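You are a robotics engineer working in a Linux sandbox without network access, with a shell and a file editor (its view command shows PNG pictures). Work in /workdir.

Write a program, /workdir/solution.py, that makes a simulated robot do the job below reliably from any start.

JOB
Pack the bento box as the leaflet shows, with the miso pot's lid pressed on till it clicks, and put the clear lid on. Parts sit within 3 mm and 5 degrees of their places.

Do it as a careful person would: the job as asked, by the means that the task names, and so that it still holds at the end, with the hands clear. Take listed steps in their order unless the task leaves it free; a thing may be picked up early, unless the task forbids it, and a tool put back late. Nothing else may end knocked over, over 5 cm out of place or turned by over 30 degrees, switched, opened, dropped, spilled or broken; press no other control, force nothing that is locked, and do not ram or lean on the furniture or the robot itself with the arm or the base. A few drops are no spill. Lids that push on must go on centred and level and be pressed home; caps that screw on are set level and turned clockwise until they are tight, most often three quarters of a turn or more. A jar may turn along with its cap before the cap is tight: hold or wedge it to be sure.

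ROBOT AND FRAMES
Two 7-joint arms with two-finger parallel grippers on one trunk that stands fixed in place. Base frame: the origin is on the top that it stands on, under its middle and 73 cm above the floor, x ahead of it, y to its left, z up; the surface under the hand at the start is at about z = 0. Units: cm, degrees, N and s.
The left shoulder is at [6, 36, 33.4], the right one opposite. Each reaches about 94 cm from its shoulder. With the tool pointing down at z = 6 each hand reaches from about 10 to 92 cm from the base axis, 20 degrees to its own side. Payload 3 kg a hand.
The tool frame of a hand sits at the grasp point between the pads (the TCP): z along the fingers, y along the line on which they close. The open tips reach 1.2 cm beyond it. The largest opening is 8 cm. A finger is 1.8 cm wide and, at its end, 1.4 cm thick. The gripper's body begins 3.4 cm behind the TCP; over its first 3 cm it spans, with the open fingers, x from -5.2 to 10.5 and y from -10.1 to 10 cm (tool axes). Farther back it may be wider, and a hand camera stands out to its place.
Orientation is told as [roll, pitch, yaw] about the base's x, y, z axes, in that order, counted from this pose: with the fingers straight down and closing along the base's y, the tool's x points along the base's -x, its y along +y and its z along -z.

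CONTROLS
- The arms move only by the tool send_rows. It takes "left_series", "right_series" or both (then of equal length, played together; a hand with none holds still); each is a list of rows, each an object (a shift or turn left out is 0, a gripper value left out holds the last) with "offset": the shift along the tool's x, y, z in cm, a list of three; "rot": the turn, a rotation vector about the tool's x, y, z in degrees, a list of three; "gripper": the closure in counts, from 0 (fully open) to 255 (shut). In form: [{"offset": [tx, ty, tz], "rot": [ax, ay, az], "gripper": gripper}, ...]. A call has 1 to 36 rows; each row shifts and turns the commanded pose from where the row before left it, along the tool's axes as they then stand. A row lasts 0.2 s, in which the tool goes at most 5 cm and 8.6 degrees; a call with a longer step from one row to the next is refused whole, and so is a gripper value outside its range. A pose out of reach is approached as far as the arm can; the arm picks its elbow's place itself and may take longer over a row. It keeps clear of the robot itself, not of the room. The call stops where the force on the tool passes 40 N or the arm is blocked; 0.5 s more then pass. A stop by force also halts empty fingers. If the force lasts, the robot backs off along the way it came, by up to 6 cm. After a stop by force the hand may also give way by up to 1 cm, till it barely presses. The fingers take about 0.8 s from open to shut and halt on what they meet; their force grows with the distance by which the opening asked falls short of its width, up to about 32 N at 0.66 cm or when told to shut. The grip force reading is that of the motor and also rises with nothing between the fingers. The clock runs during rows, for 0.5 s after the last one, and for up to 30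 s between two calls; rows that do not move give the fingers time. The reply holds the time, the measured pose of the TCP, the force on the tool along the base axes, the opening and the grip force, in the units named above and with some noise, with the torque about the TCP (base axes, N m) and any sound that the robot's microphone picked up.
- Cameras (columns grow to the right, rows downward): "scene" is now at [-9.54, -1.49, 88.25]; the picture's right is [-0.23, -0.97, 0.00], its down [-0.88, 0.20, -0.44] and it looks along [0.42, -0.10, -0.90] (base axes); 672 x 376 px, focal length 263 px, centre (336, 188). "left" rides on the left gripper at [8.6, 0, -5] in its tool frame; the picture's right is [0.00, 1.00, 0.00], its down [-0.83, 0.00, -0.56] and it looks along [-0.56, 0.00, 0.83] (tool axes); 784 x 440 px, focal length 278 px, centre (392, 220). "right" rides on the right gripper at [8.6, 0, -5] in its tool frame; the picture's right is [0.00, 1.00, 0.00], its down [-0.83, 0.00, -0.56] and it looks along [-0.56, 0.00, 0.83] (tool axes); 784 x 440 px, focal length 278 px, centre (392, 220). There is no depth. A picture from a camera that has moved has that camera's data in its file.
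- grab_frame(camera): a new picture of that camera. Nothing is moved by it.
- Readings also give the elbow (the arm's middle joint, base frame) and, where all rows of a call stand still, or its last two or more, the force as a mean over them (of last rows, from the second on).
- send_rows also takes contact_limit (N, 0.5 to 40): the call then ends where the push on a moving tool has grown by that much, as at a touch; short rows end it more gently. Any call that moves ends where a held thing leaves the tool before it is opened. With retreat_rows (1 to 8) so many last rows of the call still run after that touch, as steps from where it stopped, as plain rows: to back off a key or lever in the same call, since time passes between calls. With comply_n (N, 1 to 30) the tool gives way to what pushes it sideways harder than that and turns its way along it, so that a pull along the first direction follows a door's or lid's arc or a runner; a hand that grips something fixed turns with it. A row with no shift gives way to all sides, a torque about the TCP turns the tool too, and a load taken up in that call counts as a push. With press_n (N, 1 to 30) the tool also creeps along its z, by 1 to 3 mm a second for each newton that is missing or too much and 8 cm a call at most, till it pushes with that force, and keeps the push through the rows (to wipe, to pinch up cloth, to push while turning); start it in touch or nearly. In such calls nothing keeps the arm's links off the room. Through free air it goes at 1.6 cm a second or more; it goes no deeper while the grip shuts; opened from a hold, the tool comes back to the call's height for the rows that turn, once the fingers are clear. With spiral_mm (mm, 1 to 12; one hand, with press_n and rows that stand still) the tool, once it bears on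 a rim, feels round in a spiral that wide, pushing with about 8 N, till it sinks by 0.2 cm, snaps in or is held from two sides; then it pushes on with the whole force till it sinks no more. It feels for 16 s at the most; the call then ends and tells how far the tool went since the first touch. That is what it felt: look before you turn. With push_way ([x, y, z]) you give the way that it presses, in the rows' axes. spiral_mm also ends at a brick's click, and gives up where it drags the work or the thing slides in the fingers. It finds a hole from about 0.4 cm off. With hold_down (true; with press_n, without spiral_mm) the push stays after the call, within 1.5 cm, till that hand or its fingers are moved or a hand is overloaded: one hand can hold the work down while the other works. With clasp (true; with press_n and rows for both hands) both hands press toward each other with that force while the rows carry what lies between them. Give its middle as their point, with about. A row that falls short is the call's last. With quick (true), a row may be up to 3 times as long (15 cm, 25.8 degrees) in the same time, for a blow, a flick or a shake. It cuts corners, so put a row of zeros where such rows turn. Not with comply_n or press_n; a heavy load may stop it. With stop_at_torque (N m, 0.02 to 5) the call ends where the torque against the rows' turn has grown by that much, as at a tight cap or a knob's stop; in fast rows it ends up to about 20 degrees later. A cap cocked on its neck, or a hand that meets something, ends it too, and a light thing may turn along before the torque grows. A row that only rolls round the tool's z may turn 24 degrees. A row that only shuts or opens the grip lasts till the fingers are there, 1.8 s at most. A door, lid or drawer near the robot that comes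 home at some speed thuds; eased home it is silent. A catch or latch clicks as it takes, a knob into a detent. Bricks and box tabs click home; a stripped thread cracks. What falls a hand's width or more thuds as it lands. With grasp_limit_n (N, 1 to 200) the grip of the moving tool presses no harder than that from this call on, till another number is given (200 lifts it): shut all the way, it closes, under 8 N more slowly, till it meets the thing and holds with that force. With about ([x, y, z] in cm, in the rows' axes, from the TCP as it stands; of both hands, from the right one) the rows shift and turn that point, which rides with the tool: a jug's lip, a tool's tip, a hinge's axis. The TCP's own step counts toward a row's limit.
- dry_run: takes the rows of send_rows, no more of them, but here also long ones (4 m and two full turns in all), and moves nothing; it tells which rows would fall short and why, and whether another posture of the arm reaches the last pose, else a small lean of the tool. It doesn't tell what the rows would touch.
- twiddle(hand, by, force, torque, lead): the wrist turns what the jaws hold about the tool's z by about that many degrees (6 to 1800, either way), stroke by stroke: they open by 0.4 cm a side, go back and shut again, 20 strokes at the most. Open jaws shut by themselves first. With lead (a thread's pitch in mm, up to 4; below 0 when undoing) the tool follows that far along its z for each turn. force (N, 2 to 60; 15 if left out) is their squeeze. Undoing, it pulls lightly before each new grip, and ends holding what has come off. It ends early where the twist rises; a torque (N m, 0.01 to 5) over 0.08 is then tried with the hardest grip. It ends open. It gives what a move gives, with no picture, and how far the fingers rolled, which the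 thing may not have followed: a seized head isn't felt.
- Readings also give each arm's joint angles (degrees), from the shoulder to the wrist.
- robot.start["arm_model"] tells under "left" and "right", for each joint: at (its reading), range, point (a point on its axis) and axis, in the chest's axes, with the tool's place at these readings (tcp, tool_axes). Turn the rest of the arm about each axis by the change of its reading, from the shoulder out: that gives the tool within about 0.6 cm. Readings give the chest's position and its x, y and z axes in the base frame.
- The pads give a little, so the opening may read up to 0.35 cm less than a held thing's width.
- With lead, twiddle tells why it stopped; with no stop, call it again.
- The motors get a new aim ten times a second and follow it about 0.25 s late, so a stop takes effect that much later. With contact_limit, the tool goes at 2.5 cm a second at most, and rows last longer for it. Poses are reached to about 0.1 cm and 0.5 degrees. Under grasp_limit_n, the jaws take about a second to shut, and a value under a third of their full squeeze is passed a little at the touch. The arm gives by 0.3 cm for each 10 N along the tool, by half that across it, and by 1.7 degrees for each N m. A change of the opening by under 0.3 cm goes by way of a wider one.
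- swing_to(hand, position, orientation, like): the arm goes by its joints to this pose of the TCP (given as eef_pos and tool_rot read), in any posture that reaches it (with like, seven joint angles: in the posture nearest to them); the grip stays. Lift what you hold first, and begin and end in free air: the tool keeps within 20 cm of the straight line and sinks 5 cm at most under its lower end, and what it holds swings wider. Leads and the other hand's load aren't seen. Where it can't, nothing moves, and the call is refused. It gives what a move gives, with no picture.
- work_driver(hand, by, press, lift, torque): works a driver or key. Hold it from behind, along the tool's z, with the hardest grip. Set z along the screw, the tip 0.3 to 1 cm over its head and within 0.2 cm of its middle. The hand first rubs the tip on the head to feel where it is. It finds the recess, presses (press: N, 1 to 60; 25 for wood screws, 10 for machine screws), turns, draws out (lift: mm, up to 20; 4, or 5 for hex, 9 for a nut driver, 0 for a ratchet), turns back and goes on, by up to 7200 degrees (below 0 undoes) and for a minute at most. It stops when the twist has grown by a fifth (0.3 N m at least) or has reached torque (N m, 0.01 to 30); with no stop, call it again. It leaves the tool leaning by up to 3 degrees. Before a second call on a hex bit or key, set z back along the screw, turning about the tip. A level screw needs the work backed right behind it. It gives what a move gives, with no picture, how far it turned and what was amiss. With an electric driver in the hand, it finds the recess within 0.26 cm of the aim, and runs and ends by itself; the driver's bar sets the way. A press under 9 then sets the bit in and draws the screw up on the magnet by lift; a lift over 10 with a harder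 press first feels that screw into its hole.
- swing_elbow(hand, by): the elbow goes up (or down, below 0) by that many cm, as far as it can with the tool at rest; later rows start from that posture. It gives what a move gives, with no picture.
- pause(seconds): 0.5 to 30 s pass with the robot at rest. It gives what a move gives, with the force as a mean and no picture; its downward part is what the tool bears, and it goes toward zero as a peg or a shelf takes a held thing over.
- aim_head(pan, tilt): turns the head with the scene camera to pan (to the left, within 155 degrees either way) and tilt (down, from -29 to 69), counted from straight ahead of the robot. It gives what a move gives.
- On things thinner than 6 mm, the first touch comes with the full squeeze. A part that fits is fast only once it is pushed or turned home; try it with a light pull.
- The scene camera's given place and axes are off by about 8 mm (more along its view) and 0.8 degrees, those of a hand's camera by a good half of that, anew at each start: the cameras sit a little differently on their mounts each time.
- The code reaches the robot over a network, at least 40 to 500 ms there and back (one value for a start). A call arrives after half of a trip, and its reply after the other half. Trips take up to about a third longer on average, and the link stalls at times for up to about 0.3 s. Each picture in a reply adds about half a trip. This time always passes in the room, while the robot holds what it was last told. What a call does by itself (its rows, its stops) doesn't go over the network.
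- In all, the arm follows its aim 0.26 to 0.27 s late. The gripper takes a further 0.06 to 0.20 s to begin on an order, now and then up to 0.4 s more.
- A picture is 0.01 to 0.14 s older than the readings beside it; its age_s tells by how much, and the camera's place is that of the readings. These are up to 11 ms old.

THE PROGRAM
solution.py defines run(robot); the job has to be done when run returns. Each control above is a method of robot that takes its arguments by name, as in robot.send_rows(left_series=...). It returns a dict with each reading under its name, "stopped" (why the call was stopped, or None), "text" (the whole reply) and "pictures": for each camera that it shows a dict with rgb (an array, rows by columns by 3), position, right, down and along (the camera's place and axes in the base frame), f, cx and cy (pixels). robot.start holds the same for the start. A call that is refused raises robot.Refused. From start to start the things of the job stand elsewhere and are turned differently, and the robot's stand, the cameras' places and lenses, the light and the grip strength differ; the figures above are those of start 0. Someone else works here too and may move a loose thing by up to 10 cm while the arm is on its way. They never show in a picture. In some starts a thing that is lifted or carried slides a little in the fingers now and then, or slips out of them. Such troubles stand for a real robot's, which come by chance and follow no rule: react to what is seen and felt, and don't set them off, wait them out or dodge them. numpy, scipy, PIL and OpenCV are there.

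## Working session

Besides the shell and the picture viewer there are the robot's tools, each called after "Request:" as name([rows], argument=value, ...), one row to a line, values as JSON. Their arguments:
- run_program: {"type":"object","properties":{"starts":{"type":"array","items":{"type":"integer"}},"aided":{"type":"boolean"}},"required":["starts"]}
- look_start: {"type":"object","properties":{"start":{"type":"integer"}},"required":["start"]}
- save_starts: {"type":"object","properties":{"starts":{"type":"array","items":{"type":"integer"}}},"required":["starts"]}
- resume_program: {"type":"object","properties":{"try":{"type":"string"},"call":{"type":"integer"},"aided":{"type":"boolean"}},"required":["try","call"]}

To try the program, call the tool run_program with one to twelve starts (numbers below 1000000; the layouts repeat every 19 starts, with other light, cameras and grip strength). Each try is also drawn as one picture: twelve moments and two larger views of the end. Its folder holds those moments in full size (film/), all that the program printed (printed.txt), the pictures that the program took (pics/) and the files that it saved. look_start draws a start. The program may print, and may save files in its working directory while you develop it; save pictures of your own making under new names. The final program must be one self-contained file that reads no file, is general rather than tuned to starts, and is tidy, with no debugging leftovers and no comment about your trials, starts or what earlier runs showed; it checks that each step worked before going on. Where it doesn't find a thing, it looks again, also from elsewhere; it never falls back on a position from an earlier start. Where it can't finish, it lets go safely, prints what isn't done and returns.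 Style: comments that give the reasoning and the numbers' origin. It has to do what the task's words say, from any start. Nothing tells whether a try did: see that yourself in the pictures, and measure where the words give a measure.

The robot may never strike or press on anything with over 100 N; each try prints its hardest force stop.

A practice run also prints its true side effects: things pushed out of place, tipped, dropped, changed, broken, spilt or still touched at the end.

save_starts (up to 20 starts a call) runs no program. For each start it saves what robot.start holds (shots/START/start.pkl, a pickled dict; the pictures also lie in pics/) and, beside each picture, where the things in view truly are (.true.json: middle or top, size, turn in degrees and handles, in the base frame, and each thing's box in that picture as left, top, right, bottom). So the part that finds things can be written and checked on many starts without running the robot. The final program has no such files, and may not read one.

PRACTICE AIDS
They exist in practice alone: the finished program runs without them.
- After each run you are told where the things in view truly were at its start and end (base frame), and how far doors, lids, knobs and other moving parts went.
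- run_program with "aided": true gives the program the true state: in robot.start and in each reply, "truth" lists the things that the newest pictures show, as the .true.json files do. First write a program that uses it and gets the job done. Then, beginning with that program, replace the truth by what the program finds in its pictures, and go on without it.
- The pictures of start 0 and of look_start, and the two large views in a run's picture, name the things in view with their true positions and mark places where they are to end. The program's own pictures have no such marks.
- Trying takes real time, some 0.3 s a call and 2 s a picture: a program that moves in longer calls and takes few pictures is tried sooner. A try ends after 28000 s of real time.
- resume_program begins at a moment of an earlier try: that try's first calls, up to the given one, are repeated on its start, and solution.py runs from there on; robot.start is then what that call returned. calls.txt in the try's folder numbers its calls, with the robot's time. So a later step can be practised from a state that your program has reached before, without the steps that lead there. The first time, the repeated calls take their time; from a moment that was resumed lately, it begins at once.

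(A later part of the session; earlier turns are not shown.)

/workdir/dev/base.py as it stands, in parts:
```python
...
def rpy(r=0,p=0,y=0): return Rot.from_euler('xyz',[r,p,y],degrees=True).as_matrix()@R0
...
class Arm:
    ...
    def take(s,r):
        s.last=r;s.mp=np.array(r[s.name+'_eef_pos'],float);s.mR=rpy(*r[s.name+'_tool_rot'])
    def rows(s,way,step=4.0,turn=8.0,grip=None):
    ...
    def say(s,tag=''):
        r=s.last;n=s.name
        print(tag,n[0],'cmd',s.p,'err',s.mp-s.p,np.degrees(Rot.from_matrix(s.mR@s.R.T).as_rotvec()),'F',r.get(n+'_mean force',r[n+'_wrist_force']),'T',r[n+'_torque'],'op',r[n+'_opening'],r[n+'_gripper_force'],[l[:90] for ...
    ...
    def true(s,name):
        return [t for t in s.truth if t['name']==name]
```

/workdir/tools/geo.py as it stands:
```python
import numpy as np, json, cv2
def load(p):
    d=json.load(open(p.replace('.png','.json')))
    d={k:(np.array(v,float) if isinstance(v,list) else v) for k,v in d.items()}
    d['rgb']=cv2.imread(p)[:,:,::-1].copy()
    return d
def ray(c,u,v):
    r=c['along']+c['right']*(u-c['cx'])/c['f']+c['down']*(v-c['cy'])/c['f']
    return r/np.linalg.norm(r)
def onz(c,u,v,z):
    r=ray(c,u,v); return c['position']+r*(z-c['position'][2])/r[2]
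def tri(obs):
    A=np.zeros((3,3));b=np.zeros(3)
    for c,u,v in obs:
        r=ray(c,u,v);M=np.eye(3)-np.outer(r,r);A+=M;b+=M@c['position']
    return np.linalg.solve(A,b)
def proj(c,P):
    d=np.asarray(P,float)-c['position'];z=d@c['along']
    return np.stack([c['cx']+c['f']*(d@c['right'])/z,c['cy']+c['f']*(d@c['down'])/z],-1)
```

```bash
cd /workdir; cat runs/010*/printed.txt | sed 's/ F \[.* op [0-9. ]*//' | cut -c1-260; python3 tools/ba.py $(for k in 023 026 028 030 033 035 038 040 043 045 048 050; do echo runs/006_start0/pics/${k}_right.png; done)
```

```text
 l cmd [36. 64. 40.] err [-0.14  0.05  0.01] [-0.2  0.1 -0.1]
    q [-0.1, -33.8, -36.0, 134.7, -19.7, 74.9, -25.8] [-6.06, 40.67, 63.2] 1.8
 r cmd [35.  0. 12.] err [ 0.01 -0.07 -0.1 ] [ 0.2 -0.2  0.1]
    q [43.2, 8.8, 7.5, 145.1, -2.7, 25.9, -37.1] [14.45, -26.54, 63.65] 5.8
 r cmd [ 26. -19.   9.] err [ 0.04 -0.11 -0.05] [0.1 0.1 0. ]
    q [-18.8, -28.1, 82.6, 173.7, 71.6, 29.6, -96.1] [-4.38, -23.74, 61.54] 9.1
 r cmd [35.  0. 12.] err [ 0.   -0.07 -0.13] [-0.2  0.3 -0. ]
    q [-50.6, -36.6, 106.6, 140.3, 56.1, 43.7, -77.5] [-0.97, -15.12, 57.48] 10.9
elbow r cmd [35.  0. 12.] err [ 0.01 -0.03 -0.13] [-0.   0.1  0.1]
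[-82.2, -12.8, 135.9, 144.2, 19.5, 27.9, -53.0] [9.94, -22.56, 62.66] 12.5
DRY (27.4, 41.6, 8)  row 2 (row 2: the arm would meet the other arm; short by 7.6 cm and 0.0 degrees; another posture of the arm reaches the last pose)
DRY (27.4, 41.6, 3)  row 2 (row 2: the arm would meet the other arm; short by 6.1 cm and 0.0 degrees; no clear posture reaches the last pose from here; it does with the tool turned by [30.0, 0.0, 0.0] degrees about the base axes)
DRY (27.4, 41.6, 3)  row 2 (row 2: the arm would meet the other arm; short by 2.9 cm and 3.0 degrees; another posture of the arm reaches the last pose)
DRY (35.6, 42.2, 3) 
DRY (20, 41, 3)  row 2 (row 2: the arm would meet the other arm; short by 14.0 cm and 0.0 degrees; no clear posture reaches the last pose from here)
DRY (20, 41, 3)  row 2 (row 2: the arm would meet the other arm; short by 14.1 cm and 12.0 degrees; no clear posture reaches the last pose from here)
DRY (14, 24, 3)  row 2 (row 2: the arm would meet the robot's body; short by 1.3 cm and 0.0 degrees; no clear posture reaches the last pose from here; it does with the tool turned by [11.0, 11.0, 0.0] degrees about the base axes)
DRY (16, 30, 3)  row 2 (row 2: the arm would meet the other arm; short by 10.2 cm and 0.0 degrees; no clear posture reaches the last pose from here)
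DRY (14, 11, 3) 
DRY (18, 35, 3)  row 2 (row 2: the arm would meet the other arm; short by 12.0 cm and 0.0 degrees; no clear posture reaches the last pose from here)
DRY (20, 41, 3)  row 2 (row 2: the arm would meet the other arm; short by 13.2 cm and 0.0 degrees; no clear posture reaches the last pose from here; it does with the tool turned by [21.0, 21.0, 0.0] degrees about the base axes)
 r cmd [27.4 41.6  9. ] err [ 1.19 -6.22  0.39] [-2.4   0.1   0.02]
    q [-94.0, -49.0, 163.1, 86.2, 27.0, 36.7, -34.4] [10.14, -7.38, 48.28] 16.8
 r cmd [20. 41.  9.] err [ 8.61 -5.62  0.41] [ 2.6 -0.  -0.1]
    q [-94.0, -48.9, 163.1, 86.2, 27.1, 36.6, -34.5] [10.14, -7.38, 48.28] 17.6
 r cmd [20. 41.  6.] err [ 8.61 -5.62  3.41] [ 2.6 -0.  -0.1]
    q [-94.0, -48.9, 163.1, 86.2, 27.1, 36.6, -34.5] [10.14, -7.38, 48.28] 18.4
 r cmd [15. 24.  8.] err [13.61 11.38  1.41] [12.6  -0.01 -0.1 ]
    q [-94.0, -48.9, 163.1, 86.2, 27.1, 36.6, -34.5] [10.14, -7.38, 48.28] 19.2
 r cmd [14. 11.  8.] err [14.61 24.38  1.41] [12.6  -0.01 -0.1 ]
    q [-94.0, -48.9, 163.1, 86.2, 27.1, 36.6, -34.5] [10.14, -7.38, 48.28] 20.0
 r cmd [35.  0. 12.] err [-0.15 -0.06 -0.11] [0.4 0.1 0.2]
    q [-70.3, -16.1, 125.2, 144.0, 28.2, 29.2, -59.3] [7.91, -20.91, 62.34] 22.6
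 r cmd [ 36. -45.  35.] err [ -0.97  32.56 -16.82] [-0.54 -0.72 65.6 ]['the right forearm leant on something, up to 137 N', 'hardest press of base, trunk or arm so far: 62 N', 'stops so far: 1', 'stopped in row 6 (right hand): the arm was blocked (forearm on s
    q [-91.6, 22.5, 125.8, 159.1, -31.1, 38.1, -4.0] [12.5, -43.68, 64.29] 25.6
 l cmd [45. 40. 20.] err [-0.3  -0.04  0.06] [0.  0.1 0. ]['hardest press of base, trunk or arm so far: 62 N', 'stops so far: 1']
    q [13.7, -15.4, -20.7, 156.6, -8.8, 38.3, 0.6] [5.61, 39.1, 65.8] 28.1
DRY (27.4, 41.6, 8) row 1 (row 1: joint 4 at its end (1 is at the shoulder); short by 5.0 cm and 0.0 degrees; another posture of the arm reaches the last pose)
DRY (27.4, 41.6, 3) 
DRY (27.4, 41.6, 8) 
DRY (20, 41, 3) row 1 (row 1: the arm would meet the robot's body; short by 3.4 cm and 3.0 degrees; no clear posture reaches the last pose from here; it does with the tool turned by [-10.0, 11.0, 4.0] degrees about the base axes)
DRY (20, 41, 8) 
DRY (35.6, 42.2, 8) 
 l cmd [35.  0. 14.] err [-0.15 -0.11  0.11] [-0.2  0.1 -0.1]['hardest press of base, trunk or arm so far: 62 N', 'stops so far: 1']
    q [47.9, 5.4, 3.4, 144.9, -0.3, 29.6, -38.5] [12.99, 27.47, 64.21] 32.5
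DRY (23.2, -26.7, 3) row 1, 2 (row 1: the arm would meet the other arm; short by 24.2 cm and 0.0 degrees; another posture of the arm reaches the last pose)
DRY (23.1, -33, 3) row 1, 2 (row 1: the arm would meet the other arm; short by 30.3 cm and 0.0 degrees; no clear posture reaches the last pose from here)
DRY (23.9, -36.9, 3) row 1, 2 (row 1: the arm would meet the other arm; short by 34.2 cm and 0.0 degrees; no clear posture reaches the last pose from here)
DRY (30, -45, 3) row 1, 2 (row 1: the arm would meet the other arm; short by 42.2 cm and 0.0 degrees; no clear posture reaches the last pose from here)
                                                                                                                                                                                                                                                                    
33 709
[-0.1723 -0.2916  0.0634 -0.1003  0.037   0.0115  0.      0.      0.      0.      0.    ] med 0.266 was 0.908
[-0.1723 -0.2962  0.0389 -0.1096  0.0368  0.0051  0.0011  0.      0.      0.      0.    ] med 0.267 was 0.908
[-0.1736 -0.2922  0.1111 -0.0956  0.0422  0.0343 -0.0004  0.0012  0.      0.      0.    ] med 0.258 was 0.908
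[-0.2064 -0.3718  0.0362 -0.0723  0.0144  0.0294  0.0016  0.0006 -0.5812 -1.0939  0.    ] med 0.246 was 0.908
[-0.2082 -0.3575  0.0281 -0.0844  0.0278  0.0213  0.     -0.0031 -0.5133 -0.8689  0.0016] med 0.248 was 0.908
pair means [ 0.01 -0.2   0.06  0.28 -0.04  0.   -0.15  0.13 -0.03  0.02 -0.24 -0.57  0.13  0.03 -0.15 -0.05  0.1   0.08  0.   -0.05 -0.02 -0.06 -0.71  0.17  0.03 -0.04  0.03 -0.11  0.13 -0.8   0.03  0.11  0.8 ]
```

```bash
cd /workdir; cat >> dev/base.py <<'E'
def planar(name,p,yaw):
    sg=1 if name=='right' else -1
    dx,dy=p[0]-6,p[1]+36*sg;az=np.degrees(np.arctan2(dy,dx));w=(np.hypot(dx,dy)-8.8,p[2]-12.7);d=np.hypot(*w)
    a,b=32.66,39.28
    q4=206.76-np.degrees(np.arccos((a*a+b*b-d*d)/(2*a*b)));q2=np.degrees(np.arctan2(*w)-np.arccos((a*a+d*d-b*b)/(2*a*d)))-14.63
    return [float(v) for v in (sg*az,q2,0,q4,0,180-q2-q4,sg*(az-yaw))]
def swing(A,p,yaw):
    t=time.time();c=A.last['clock']
    try: r=A.robot.swing_to(hand=A.name,position=list(p),orientation=[0,0,yaw],like=planar(A.name,p,yaw))
    except A.robot.Refused as e: print('REFUSED',e);return
    A.take(r);A.p=np.array(p,float);A.R=rpy(0,0,yaw);A.say('swing');print('    q',r[A.name+'_joint angles'],'like',np.array(planar(A.name,p,yaw)),r['clock'],round(time.time()-t,1))
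def dry(A,way):
    p,R=A.p,A.R;rows=[]
    for q,Q in way:
        rows.append({'offset':(R.T@(np.array(q)-p)).tolist(),'rot':np.degrees(Rot.from_matrix(R.T@Q).as_rotvec()).tolist()});p,R=np.array(q),Q
    return A.robot.dry_run(**{A.name+'_series':rows})['text']
def brief(t):
    import re
    m=re.search(r'\(row (\d+): ([^;]*); short by ([\d.]+) cm',t)
    if not m: return 'ok' if 'every' in t else t
    return 'r%s%s%s'%(m[1],'A' if 'other arm' in m[2] else 'B' if 'body' in m[2] else 'J'+m[2][6] if 'joint' in m[2] else '('+m[2][:20]+')',m[3])
def lean(dx,dy,yaw):
    return Rot.from_rotvec(np.radians([-dy,dx,0])).as_matrix()@rpy(0,0,yaw)
E
cat dev/base.py - > solution.py <<'E'
def run(robot):
    A=Arm(robot,'right');L=Arm(robot,'left')
    swing(A,(36,2,20),90)
    for park,py in [((42,50,42),0),((15,76,45),60),((55,45,60),0)]:
        swing(L,park,py)
        for yaw in (90,135,180,45):
            Q=rpy(0,0,yaw)
            print(' yaw',yaw,'along -x to x=6:',[(y,brief(dry(A,[((36,10,10),Q),((36,y,3),Q),((6,y,3),Q)]))) for y in (10,20,28,34,40)])
    swing(L,(42,50,42),0)
    for p in [(15.8,28.1,3),(18.8,34.6,3),(20.1,40.8,3)]:
        for yaw in (90,135,180):
            print(p,yaw,[(l,brief(dry(A,[((36,10,10),lean(*l,yaw)),((p[0]+6,p[1]-4,9),lean(*l,yaw)),(p,lean(*l,yaw))]))) for l in [(15,0),(25,0),(0,-20),(15,-15),(21,-21)]])
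    print(' '*1500)
E
```

```text
(no output)
```

Request:
run_program(starts=[2], aided=true)

```text
start 2: the program ran to its end; ended at 31 s after 110 calls; force stops 0; side effects: none; picture: runs/011_start2/film.png
truly, at the start (base frame, cm): bento box middle [31.4, -4.9, 2.4], turned -87.0 degrees; long divider middle [46.1, -37.3, 2.9], turned -102.0 degrees; short divider middle [42.6, -36.6, 2.9], turned -102.0 degrees; rice roll middle [31.3, 28.4, 2.3], turned -88.0 degrees; rice roll middle [31.5, 21.9, 2.3], turned -88.0 degrees; rice roll middle [31.7, 15.4, 2.3], turned -88.0 degrees; omelette slice middle [23.3, 21.7, 2.0], turned -88.0 degrees; omelette slice middle [23.5, 15.2, 2.0], turned -88.0 degrees; sushi roll middle [16.0, 21.4, 2.1], turned -88.0 degrees; sushi roll middle [16.2, 14.9, 2.1], turned -88.0 degrees; cherry tomato middle [15.8, 28.1, 2.1], turned -88.0 degrees; meatball middle [23.1, 28.4, 2.2], turned -88.0 degrees; green side cup middle [48.5, 7.6, 1.0], turned -66.0 degrees; orange side cup middle [49.9, -2.5, 1.0], turned -88.0 degrees; miso pot middle [45.9, -8.7, 1.3], turned -104.0 degrees; bento lid middle [27.7, -34.2, 1.7], turned -90.0 degrees
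truly, at the end (base frame, cm): bento box middle [31.4, -4.9, 2.4], turned -87.0 degrees; long divider middle [46.1, -37.3, 2.9], turned -102.0 degrees; short divider middle [42.6, -36.6, 2.9], turned -102.0 degrees; rice roll middle [31.3, 28.4, 2.3], turned -88.0 degrees; rice roll middle [31.5, 21.9, 2.3], turned -88.0 degrees; rice roll middle [31.7, 15.4, 2.3], turned -88.0 degrees; omelette slice middle [23.3, 21.7, 2.0], turned -88.0 degrees; omelette slice middle [23.5, 15.2, 2.0], turned -88.0 degrees; sushi roll middle [16.0, 21.4, 2.1], turned -88.0 degrees; sushi roll middle [16.2, 14.9, 2.1], turned -88.0 degrees; cherry tomato middle [15.8, 28.1, 2.1], turned -88.0 degrees; meatball middle [23.1, 28.4, 2.2], turned -88.0 degrees; green side cup middle [48.5, 7.6, 1.0], turned -66.0 degrees; orange side cup middle [49.9, -2.5, 1.0], turned -88.0 degrees; miso pot middle [45.9, -8.7, 1.3], turned -104.0 degrees; bento lid middle [27.7, -34.2, 1.7], turned -90.0 degrees
0), 'r3B2.9'), ((25, 0), 'r3A2.3'), ((0, -20), 'r3B2.6'), ((15, -15), 'r3B1.6'), ((21, -21), 'ok')]
(15.8, 28.1, 3) 180 [((15, 0), 'r3B2.8'), ((25, 0), 'r3B2.5'), ((0, -20), 'r3B4.0'), ((15, -15), 'r3B2.1'), ((21, -21), 'r3B1.8')]
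(18.8, 34.6, 3) 90 [((15, 0), 'r3B8.4'), ((25, 0), 'r3B6.8'), ((0, -20), 'r3B9.5'), ((15, -15), 'r3B7.8'), ((21, -21), 'r3B6.3')]
(18.8, 34.6, 3) 135 [((15, 0), 'r3B1.7'), ((25, 0), 'r3B1.3'), ((0, -20), 'r3B3.3'), ((15, -15), 'r3B1.4'), ((21, -21), 'r3B1.7')]
(18.8, 34.6, 3) 180 [((15, 0), 'r3B2.5'), ((25, 0), 'r3B0.7'), ((0, -20), 'r3B4.1'), ((15, -15), 'r3B2.1'), ((21, -21), 'r3B1.1')]
(20.1, 40.8, 3) 90 [((15, 0), 'r3B7.0'), ((25, 0), 'r3B4.8'), ((0, -20), 'r2A2.4'), ((15, -15), 'r3B7.2'), ((21, -21), 'r3B6.1')]
(20.1, 40.8, 3) 135 [((15, 0), 'r3A5.8'), ((25, 0), 'r3B2.2'), ((0, -20), 'r3B5.3'), ((15, -15), 'r3A5.8'), ((21, -21), 'r3B3.1')]
(20.1, 40.8, 3) 180 [((15, 0), 'ok'), ((25, 0), 'ok'), ((0, -20), 'r3B2.5'), ((15, -15), 'ok'), ((21, -21), 'ok')]
```

```bash
cd /workdir; cat runs/011*/printed.txt | sed 's/ F \[.* op [0-9. ]*//' | cut -c1-260
```

```text
swing r cmd [36.  2. 20.] err [-0.07 -0.03 -0.02] [-0.  -0.1  0. ]
    q [35.0, 0.7, 16.8, 139.6, -0.5, 39.7, -37.9] like [ 51.71   0.76   0.   139.38   0.    39.86 -38.29] 2.3 2.3
swing l cmd [42. 50. 42.] err [-0.05  0.02 -0.02] [ 0.  -0.1  0.1]
    q [-21.7, -31.5, 0.4, 136.5, 0.2, 74.9, -21.4] like [-21.25 -31.36   0.   136.38   0.    74.99 -21.25] 4.1 1.9
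 yaw 90 along -x to x=6: [(10, 'ok'), (20, 'r3A4.2'), (28, 'r3B18.2'), (34, 'r3B20.5'), (40, 'r2(the arm is stretched)1.8')]
 yaw 135 along -x to x=6: [(10, 'r3B3.5'), (20, 'r3A5.9'), (28, 'r3B13.6'), (34, 'r3A17.3'), (40, 'r2(the arm is stretched)1.6')]
 yaw 180 along -x to x=6: [(10, 'ok'), (20, 'r3B10.7'), (28, 'r3B13.7'), (34, 'r3A17.0'), (40, 'r2(the arm is stretched)1.7')]
 yaw 45 along -x to x=6: [(10, 'r3B5.6'), (20, 'r3B13.1'), (28, 'r3B18.3'), (34, 'r3A18.5'), (40, 'r2(the arm is stretched)1.6')]
swing l cmd [15. 76. 45.] err [-0.07  0.02 -0.01] [-0.22  0.01  0.  ]
    q [-74.8, -27.0, -2.2, 128.5, -1.0, 78.7, -16.5] like [-77.32 -27.15   0.   128.67   0.    78.48 -17.32] 10.5 1.9
 yaw 90 along -x to x=6: [(10, 'ok'), (20, 'ok'), (28, 'r3B18.2'), (34, 'r3B20.5'), (40, 'r2(the arm is stretched)1.8')]
 yaw 135 along -x to x=6: [(10, 'r3B3.5'), (20, 'r3B3.6'), (28, 'r3A15.0'), (34, 'r3A17.0'), (40, 'r2(the arm is stretched)1.6')]
 yaw 180 along -x to x=6: [(10, 'ok'), (20, 'r3B10.7'), (28, 'r3A15.7'), (34, 'r3A17.4'), (40, 'r2(the arm is stretched)1.7')]
 yaw 45 along -x to x=6: [(10, 'r3B5.6'), (20, 'r3B13.1'), (28, 'r3B18.3'), (34, 'r3A17.1'), (40, 'r2(the arm is stretched)1.6')]
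swing l cmd [55. 45. 60.] err [ 0.04 -0.03  0.  ] [ 0.2  0.1 -0.1]
    q [-12.6, -6.2, 2.1, 85.9, 0.0, 100.4, -10.6] like [-10.41  -6.34   0.    86.05   0.   100.29 -10.41] 16.8 1.7
 yaw 90 along -x to x=6: [(10, 'ok'), (20, 'r3A2.8'), (28, 'r3B18.2'), (34, 'r3B20.5'), (40, 'r2(the arm is stretched)1.8')]
 yaw 135 along -x to x=6: [(10, 'r3B3.5'), (20, 'r3A5.0'), (28, 'r3B13.6'), (34, 'r3A16.2'), (40, 'r2(the arm is stretched)1.6')]
 yaw 180 along -x to x=6: [(10, 'ok'), (20, 'r3B10.7'), (28, 'r3B13.7'), (34, 'r3B15.6'), (40, 'r2(the arm is stretched)1.7')]
 yaw 45 along -x to x=6: [(10, 'r3B5.6'), (20, 'r3B13.1'), (28, 'r3B18.3'), (34, 'r3A17.3'), (40, 'r2(the arm is stretched)1.6')]
swing l cmd [42. 50. 42.] err [-0.06 -0.01  0.01] [0.1 0.  0. ]
    q [-21.4, -31.4, 0.1, 136.4, 0.0, 75.0, -21.3] like [-21.25 -31.36   0.   136.38   0.    74.99 -21.25] 22.8 1.7
(15.8, 28.1, 3) 90 [((15, 0), 'r3A7.1'), ((25, 0), 'r3B5.4'), ((0, -20), 'r3B5.3'), ((15, -15), 'r3B4.4'), ((21, -21), 'r3B3.0')]
(15.8, 28.1, 3) 135 [((15, 0), 'r3B2.9'), ((25, 0), 'r3A2.3'), ((0, -20), 'r3B2.6'), ((15, -15), 'r3B1.6'), ((21, -21), 'ok')]
(15.8, 28.1, 3) 180 [((15, 0), 'r3B2.8'), ((25, 0), 'r3B2.5'), ((0, -20), 'r3B4.0'), ((15, -15), 'r3B2.1'), ((21, -21), 'r3B1.8')]
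(18.8, 34.6, 3) 90 [((15, 0), 'r3B8.4'), ((25, 0), 'r3B6.8'), ((0, -20), 'r3B9.5'), ((15, -15), 'r3B7.8'), ((21, -21), 'r3B6.3')]
(18.8, 34.6, 3) 135 [((15, 0), 'r3B1.7'), ((25, 0), 'r3B1.3'), ((0, -20), 'r3B3.3'), ((15, -15), 'r3B1.4'), ((21, -21), 'r3B1.7')]
(18.8, 34.6, 3) 180 [((15, 0), 'r3B2.5'), ((25, 0), 'r3B0.7'), ((0, -20), 'r3B4.1'), ((15, -15), 'r3B2.1'), ((21, -21), 'r3B1.1')]
(20.1, 40.8, 3) 90 [((15, 0), 'r3B7.0'), ((25, 0), 'r3B4.8'), ((0, -20), 'r2A2.4'), ((15, -15), 'r3B7.2'), ((21, -21), 'r3B6.1')]
(20.1, 40.8, 3) 135 [((15, 0), 'r3A5.8'), ((25, 0), 'r3B2.2'), ((0, -20), 'r3B5.3'), ((15, -15), 'r3A5.8'), ((21, -21), 'r3B3.1')]
(20.1, 40.8, 3) 180 [((15, 0), 'ok'), ((25, 0), 'ok'), ((0, -20), 'r3B2.5'), ((15, -15), 'ok'), ((21, -21), 'ok')]
                                                                                                                                                                                                                                                                    
```

```bash
cd /workdir && ls && cat dev/base.py && cat tools/geo.py && cat tools/kin.py
```

```text
dev
pics
runs
shots
solution.py
start0
tools
view
import numpy as np, time, pickle, json
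from scipy.spatial.transform import Rotation as Rot
np.set_printoptions(suppress=True,precision=2,linewidth=200)
R0=np.diag([-1.,1,-1])
def rpy(r=0,p=0,y=0): return Rot.from_euler('xyz',[r,p,y],degrees=True).as_matrix()@R0
def cam(x,y,z,yaw=0,pitch=34):
    Q=rpy(0,pitch,yaw);return np.array([x,y,z])-Q@np.array([8.6,0,-5]),Q
class Arm:
    def __init__(s,robot,name):
        s.log=[];s.robot=robot;s.name=name;s.take(robot.start);s.sync()
    def sync(s): s.p=s.mp.copy();s.R=s.mR.copy()
    def take(s,r):
        s.last=r;s.mp=np.array(r[s.name+'_eef_pos'],float);s.mR=rpy(*r[s.name+'_tool_rot'])
    def rows(s,way,step=4.0,turn=8.0,grip=None):
        p,R=s.p,s.R;out=[]
        for q,Q in way:
            q=np.array(q,float);rv=Rot.from_matrix(R.T@Q).as_rotvec()
            n=max(1,int(np.ceil(max(np.linalg.norm(q-p)/step,np.degrees(np.linalg.norm(rv))/turn))))
            for k in range(n):
                Rk=R@Rot.from_rotvec(rv*k/n).as_matrix()
                out.append({'offset':(Rk.T@(q-p)/n).tolist(),'rot':np.degrees(rv/n).tolist()})
            p,R=q,Q
        if grip is not None: out[0]['gripper']=grip
        s.p,s.R=p,R
        return out
    def say(s,tag=''):
        r=s.last;n=s.name
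        print(tag,n[0],'cmd',s.p,'err',s.mp-s.p,np.degrees(Rot.from_matrix(s.mR@s.R.T).as_rotvec()),'F',r.get(n+'_mean force',r[n+'_wrist_force']),'T',r[n+'_torque'],'op',r[n+'_opening'],r[n+'_gripper_force'],[l[:90] for l in r['text'].split('\n') if not l.startswith(('left','right','chest','head','clock'))] or '')
    def go(s,way,step=4.0,grip=None,tag='',hold=0,**k):
        rows=s.rows(way,step,grip=grip)+[{}]*hold
        for i in range(0,len(rows),36):
            r=s.robot.send_rows(**{s.name+'_series':rows[i:i+36]},**k)
            s.take(r);s.say(tag)
            if r['stopped']: s.sync();break
        return r
    def grip(s,w,tag='grip',**k):
        r=s.robot.send_rows(**{s.name+'_series':[{'gripper':int(round(255*(1-w/8)))}]},**k);s.take(r);s.say(tag)
    def pause(s,t=.5):
        s.take(s.robot.pause(seconds=t));s.say('pause')
    def fine(s,p,R,n=2):
        p=np.array(p,float)
        for i in range(n):
            e=p-s.mp;E=R@s.mR.T
            s.go([(s.p+e,E@s.R)],tag='fine');print('     left',s.mp-p,np.degrees(Rot.from_matrix(s.mR@R.T).as_rotvec()))
    def pic(s,c=None):
        g=s.robot.grab_frame(camera=c or s.name);s.truth=g.get('truth');s.log.append((s.truth,s.last[s.name+'_opening']));pickle.dump(s.log,open(s.name+'.pkl','wb'));return g
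    def true(s,name):
        return [t for t in s.truth if t['name']==name]
def planar(name,p,yaw):
    sg=1 if name=='right' else -1
    dx,dy=p[0]-6,p[1]+36*sg;az=np.degrees(np.arctan2(dy,dx));w=(np.hypot(dx,dy)-8.8,p[2]-12.7);d=np.hypot(*w)
    a,b=32.66,39.28
    q4=206.76-np.degrees(np.arccos((a*a+b*b-d*d)/(2*a*b)));q2=np.degrees(np.arctan2(*w)-np.arccos((a*a+d*d-b*b)/(2*a*d)))-14.63
    return [float(v) for v in (sg*az,q2,0,q4,0,180-q2-q4,sg*(az-yaw))]
def swing(A,p,yaw):
    t=time.time();c=A.last['clock']
    try: r=A.robot.swing_to(hand=A.name,position=list(p),orientation=[0,0,yaw],like=planar(A.name,p,yaw))
    except A.robot.Refused as e: print('REFUSED',e);return
    A.take(r);A.p=np.array(p,float);A.R=rpy(0,0,yaw);A.say('swing');print('    q',r[A.name+'_joint angles'],'like',np.array(planar(A.name,p,yaw)),r['clock'],round(time.time()-t,1))
def dry(A,way):
    p,R=A.p,A.R;rows=[]
    for q,Q in way:
        rows.append({'offset':(R.T@(np.array(q)-p)).tolist(),'rot':np.degrees(Rot.from_matrix(R.T@Q).as_rotvec()).tolist()});p,R=np.array(q),Q
    return A.robot.dry_run(**{A.name+'_series':rows})['text']
def brief(t):
    import re
    m=re.search(r'\(row (\d+): ([^;]*); short by ([\d.]+) cm',t)
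    if not m: return 'ok' if 'every' in t else t
    return 'r%s%s%s'%(m[1],'A' if 'other arm' in m[2] else 'B' if 'body' in m[2] else 'J'+m[2][6] if 'joint' in m[2] else '('+m[2][:20]+')',m[3])
def lean(dx,dy,yaw):
    return Rot.from_rotvec(np.radians([-dy,dx,0])).as_matrix()@rpy(0,0,yaw)
import numpy as np, json, cv2
def load(p):
    d=json.load(open(p.replace('.png','.json')))
    d={k:(np.array(v,float) if isinstance(v,list) else v) for k,v in d.items()}
    d['rgb']=cv2.imread(p)[:,:,::-1].copy()
    return d
def ray(c,u,v):
    r=c['along']+c['right']*(u-c['cx'])/c['f']+c['down']*(v-c['cy'])/c['f']
    return r/np.linalg.norm(r)
def onz(c,u,v,z):
    r=ray(c,u,v); return c['position']+r*(z-c['position'][2])/r[2]
def tri(obs):
    A=np.zeros((3,3));b=np.zeros(3)
    for c,u,v in obs:
        r=ray(c,u,v);M=np.eye(3)-np.outer(r,r);A+=M;b+=M@c['position']
    return np.linalg.solve(A,b)
def proj(c,P):
    d=np.asarray(P,float)-c['position'];z=d@c['along']
    return np.stack([c['cx']+c['f']*(d@c['right'])/z,c['cy']+c['f']*(d@c['down'])/z],-1)
import pickle, numpy as np
from scipy.spatial.transform import Rotation as Rot
from scipy.optimize import least_squares
M=pickle.load(open('/workdir/shots/0/start.pkl','rb'))['arm_model']
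R0=np.diag([-1.,1,-1])
def rpy(r=0,p=0,y=0): return Rot.from_euler('xyz',[r,p,y],degrees=True).as_matrix()@R0
def fk(side,q):
    m=M[side];R=np.eye(3);t=np.zeros(3);pts=[]
    for a,p,ax,qq in zip(m['at'],m['point'],m['axis'],q):
        p=np.array(p);pts.append(R@p+t+[0,0,33.4]);Q=Rot.from_rotvec(np.radians(qq-a)*np.array(ax)/np.linalg.norm(ax)).as_matrix()
        t=t+R@(p-Q@p);R=R@Q
    return R@m['tcp']+t+[0,0,33.4],R@np.array(m['tool_axes']).T,pts
def ik(side,p,R,q0):
    lo,hi=np.array(M[side]['range']).T
    def f(q):
        a,B,_=fk(side,q);return np.r_[a-p,20*Rot.from_matrix(B@R.T).as_rotvec(),(q-q0)*1e-4]
    s=least_squares(f,np.clip(q0,lo+1,hi-1),bounds=(lo,hi));return s.x,np.linalg.norm(s.fun[:6])
```

View /workdir/start0/pics/000_scene.png

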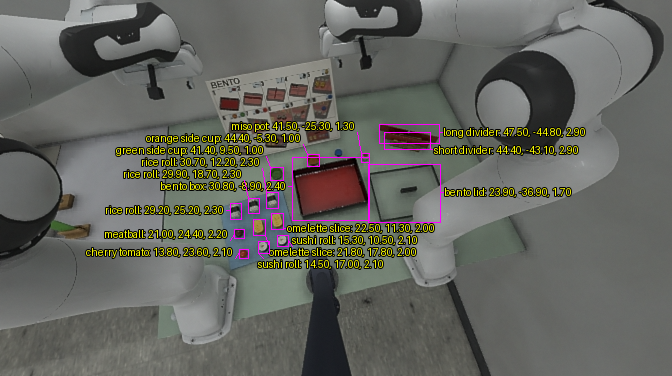

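```bash
cd /workdir && python3 - <<'E'
import json,glob
short={'bento box':'box','bento lid':'lid','long divider':'LD','short divider':'SD','rice roll':'R','omelette slice':'O','sushi roll':'S','cherry tomato':'T','meatball':'M','orange side cup':'oc','green side cup':'gc','miso pot':'P'}
for s in range(19):
    seen={}
    for c in ['scene','left','right']:
        d=json.load(open(f'shots/{s}/pics/000_{c}.true.json'))
        L=d if isinstance(d,list) else d.get('things',d)
        for t in L:
            k=(t['name'],tuple(t['centre'])) if 'centre' in t else None
            if k: seen[k]=t
    out=[]
    for (n,c),t in sorted(seen.items()):
        out.append('%s(%.0f,%.0f%s)'%(short.get(n,n[:9]),c[0],c[1],',%d'%t['yaw'] if n in('bento box','bento lid','long divider','rice roll') and t.get('yaw') is not None else ''))
    print(s,' '.join(out))
print(json.dumps(L[0]))
E
```

```text
0 box(31,-9,-89) lid(24,-37,-93) T(14,24) gc(41,10) LD(48,-45,-118) M(21,24) P(42,-25) O(22,18) O(22,11) oc(44,-5) R(29,25,-84) R(30,19,-84) R(31,12,-84) SD(44,-43) S(14,17) S(15,10)
1 box(28,-4,-86) lid(28,-36,-97) T(18,29) gc(46,10) LD(49,-36,-87) M(25,30) P(47,-10) O(26,23) O(26,16) oc(47,0) R(33,30,-88) R(34,23,-88) R(34,17,-88) SD(45,-36) S(18,23) S(18,16)
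2 box(31,-5,-87) lid(28,-34,-90) T(16,28) gc(48,8) LD(46,-37,-102) M(23,28) P(46,-9) O(23,22) O(24,15) oc(50,-2) R(31,28,-88) R(32,22,-88) R(32,15,-88) SD(43,-37) S(16,21) S(16,15)
3 box(31,-3,-86) lid(27,-32,-90) T(26,33) gc(46,7) LD(48,-39,-93) M(33,31) P(48,-8) O(30,18) O(31,25) oc(45,-1) R(38,16,-103) R(39,23,-103) R(40,29,-103) SD(44,-39) S(22,20) S(24,26)
4 box(31,-4,-93) lid(29,-35,-85) T(27,35) gc(47,6) LD(50,-36,-85) M(33,32) P(45,-7) O(28,20) O(30,26) oc(48,-1) R(35,17,-115) R(38,23,-115) R(41,29,-115) SD(46,-37) S(21,23) S(24,29)
5 box(26,-4,-98) lid(26,-35,-78) T(18,31) gc(44,8) LD(51,-35,-81) M(25,32) P(43,-7) O(26,26) O(27,19) oc(42,-1) R(33,33,-83) R(34,26,-83) R(35,20,-83) SD(48,-35) S(19,25) S(20,18)
6 box(30,-2,-86) lid(27,-32,-111) T(23,30) gc(45,8) LD(54,-33,-121) M(30,32) P(47,-9) O(32,26) O(34,20) oc(47,-3) R(38,34,-76) R(40,28,-76) R(42,22,-76) SD(51,-32) S(25,24) S(27,18)
7 box(29,-4,-94) lid(23,-33,-90) T(28,29) gc(44,6) LD(43,-36,-60) M(35,31) P(42,-7) O(37,25) O(38,18) oc(50,-7) R(43,33,-76) R(45,26,-76) R(46,20,-76) SD(40,-38) S(30,23) S(31,17)
8 box(28,-3,-88) lid(30,-36,-99) T(23,32) gc(43,7) LD(50,-37,-87) M(30,31) P(49,-11) O(28,18) O(29,25) oc(43,-1) R(36,17,-99) R(37,23,-99) R(38,30,-99) SD(46,-37) S(21,19) S(22,26)
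9 box(29,-3,-100) lid(24,-34,-93) T(26,33) gc(47,8) LD(48,-38,-64) M(33,33) P(48,-8) O(33,26) O(33,20) oc(49,-2) R(41,33,-89) R(41,27,-89) R(42,20,-89) SD(45,-39) S(26,26) S(26,20)
10 box(29,6,-82) lid(23,-27,-96) gc(46,19) LD(46,-23,-84) M(27,42) P(44,3) O(28,35) O(29,28) oc(46,10) pot lid(47,-3) R(36,42,-84) R(36,36,-84) R(37,29,-84) SD(42,-23) S(21,34) S(22,28)
11 box(27,-4,-98) lid(27,-38,-90) T(20,31) gc(50,5) LD(48,-36,-97) M(28,30) P(45,-10) O(27,17) O(27,24) oc(43,-2) R(35,17,-93) R(35,23,-93) R(36,30,-93) SD(45,-36) S(20,18) S(20,24)
12 box(30,-5,-86) lid(28,-36,-73) T(17,29) gc(42,13) LD(50,-37,-87) M(24,28) P(44,-10) O(23,15) O(24,22) oc(45,-1) R(31,14,-94) R(32,21,-94) R(32,28,-94) SD(46,-37) S(16,16) S(16,22)
13 box(26,-4,-82) lid(27,-36,-120) T(19,35) gc(46,12) LD(49,-34,-90) M(26,33) P(42,-8) O(24,20) O(25,27) oc(49,-1) R(32,19,-99) R(33,26,-99) R(34,32,-99) SD(46,-34) S(17,22) S(18,28)
14 box(26,-4,-83) lid(27,-37,-115) T(20,34) gc(47,7) LD(49,-35,-91) M(27,34) P(41,-10) O(26,20) O(27,27) oc(45,-4) R(34,20,-95) R(35,26,-95) R(35,33,-95) SD(45,-35) S(19,21) S(19,28)
15 box(31,-0,-92) lid(30,-37,-88) T(27,32) gc(48,8) LD(50,-38,-84) M(34,32) P(48,-11) O(34,25) O(34,19) oc(47,-2) R(42,32,-89) R(42,26,-89) R(42,19,-89) SD(46,-39) S(27,25) S(27,19)
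16 box(30,-3,-85) lid(30,-32,-98) T(26,37) gc(46,7) LD(50,-36,-92) M(32,33) P(46,-10) O(25,22) O(29,27) oc(45,-1) R(32,17,-125) R(35,22,-125) R(39,28,-125) SD(46,-36) S(19,26) S(23,31)
17 box(31,-14,-92) lid(30,-45,-90) T(17,24) gc(45,-3) LD(52,-47,-120) M(24,22) P(44,-20) O(22,10) O(23,16) oc(45,-11) R(30,8,-103) R(31,14,-103) R(32,20,-103) SD(49,-45) S(14,11) S(16,18)
18 box(28,-5,-86) lid(30,-34,-85) T(18,30) gc(45,10) LD(49,-37,-96) M(25,29) P(49,-11) O(23,16) O(24,23) oc(47,-3) R(31,15,-98) R(32,22,-98) R(33,28,-98) SD(45,-37) S(16,17) S(17,24)
{"name": "bento box", "centre": [28.2, -4.7, 2.4], "size": [24.4, 18.4, 4.8], "yaw": -86.0, "tilt": 0, "foot_top_z": [0.0, 4.8]}
```

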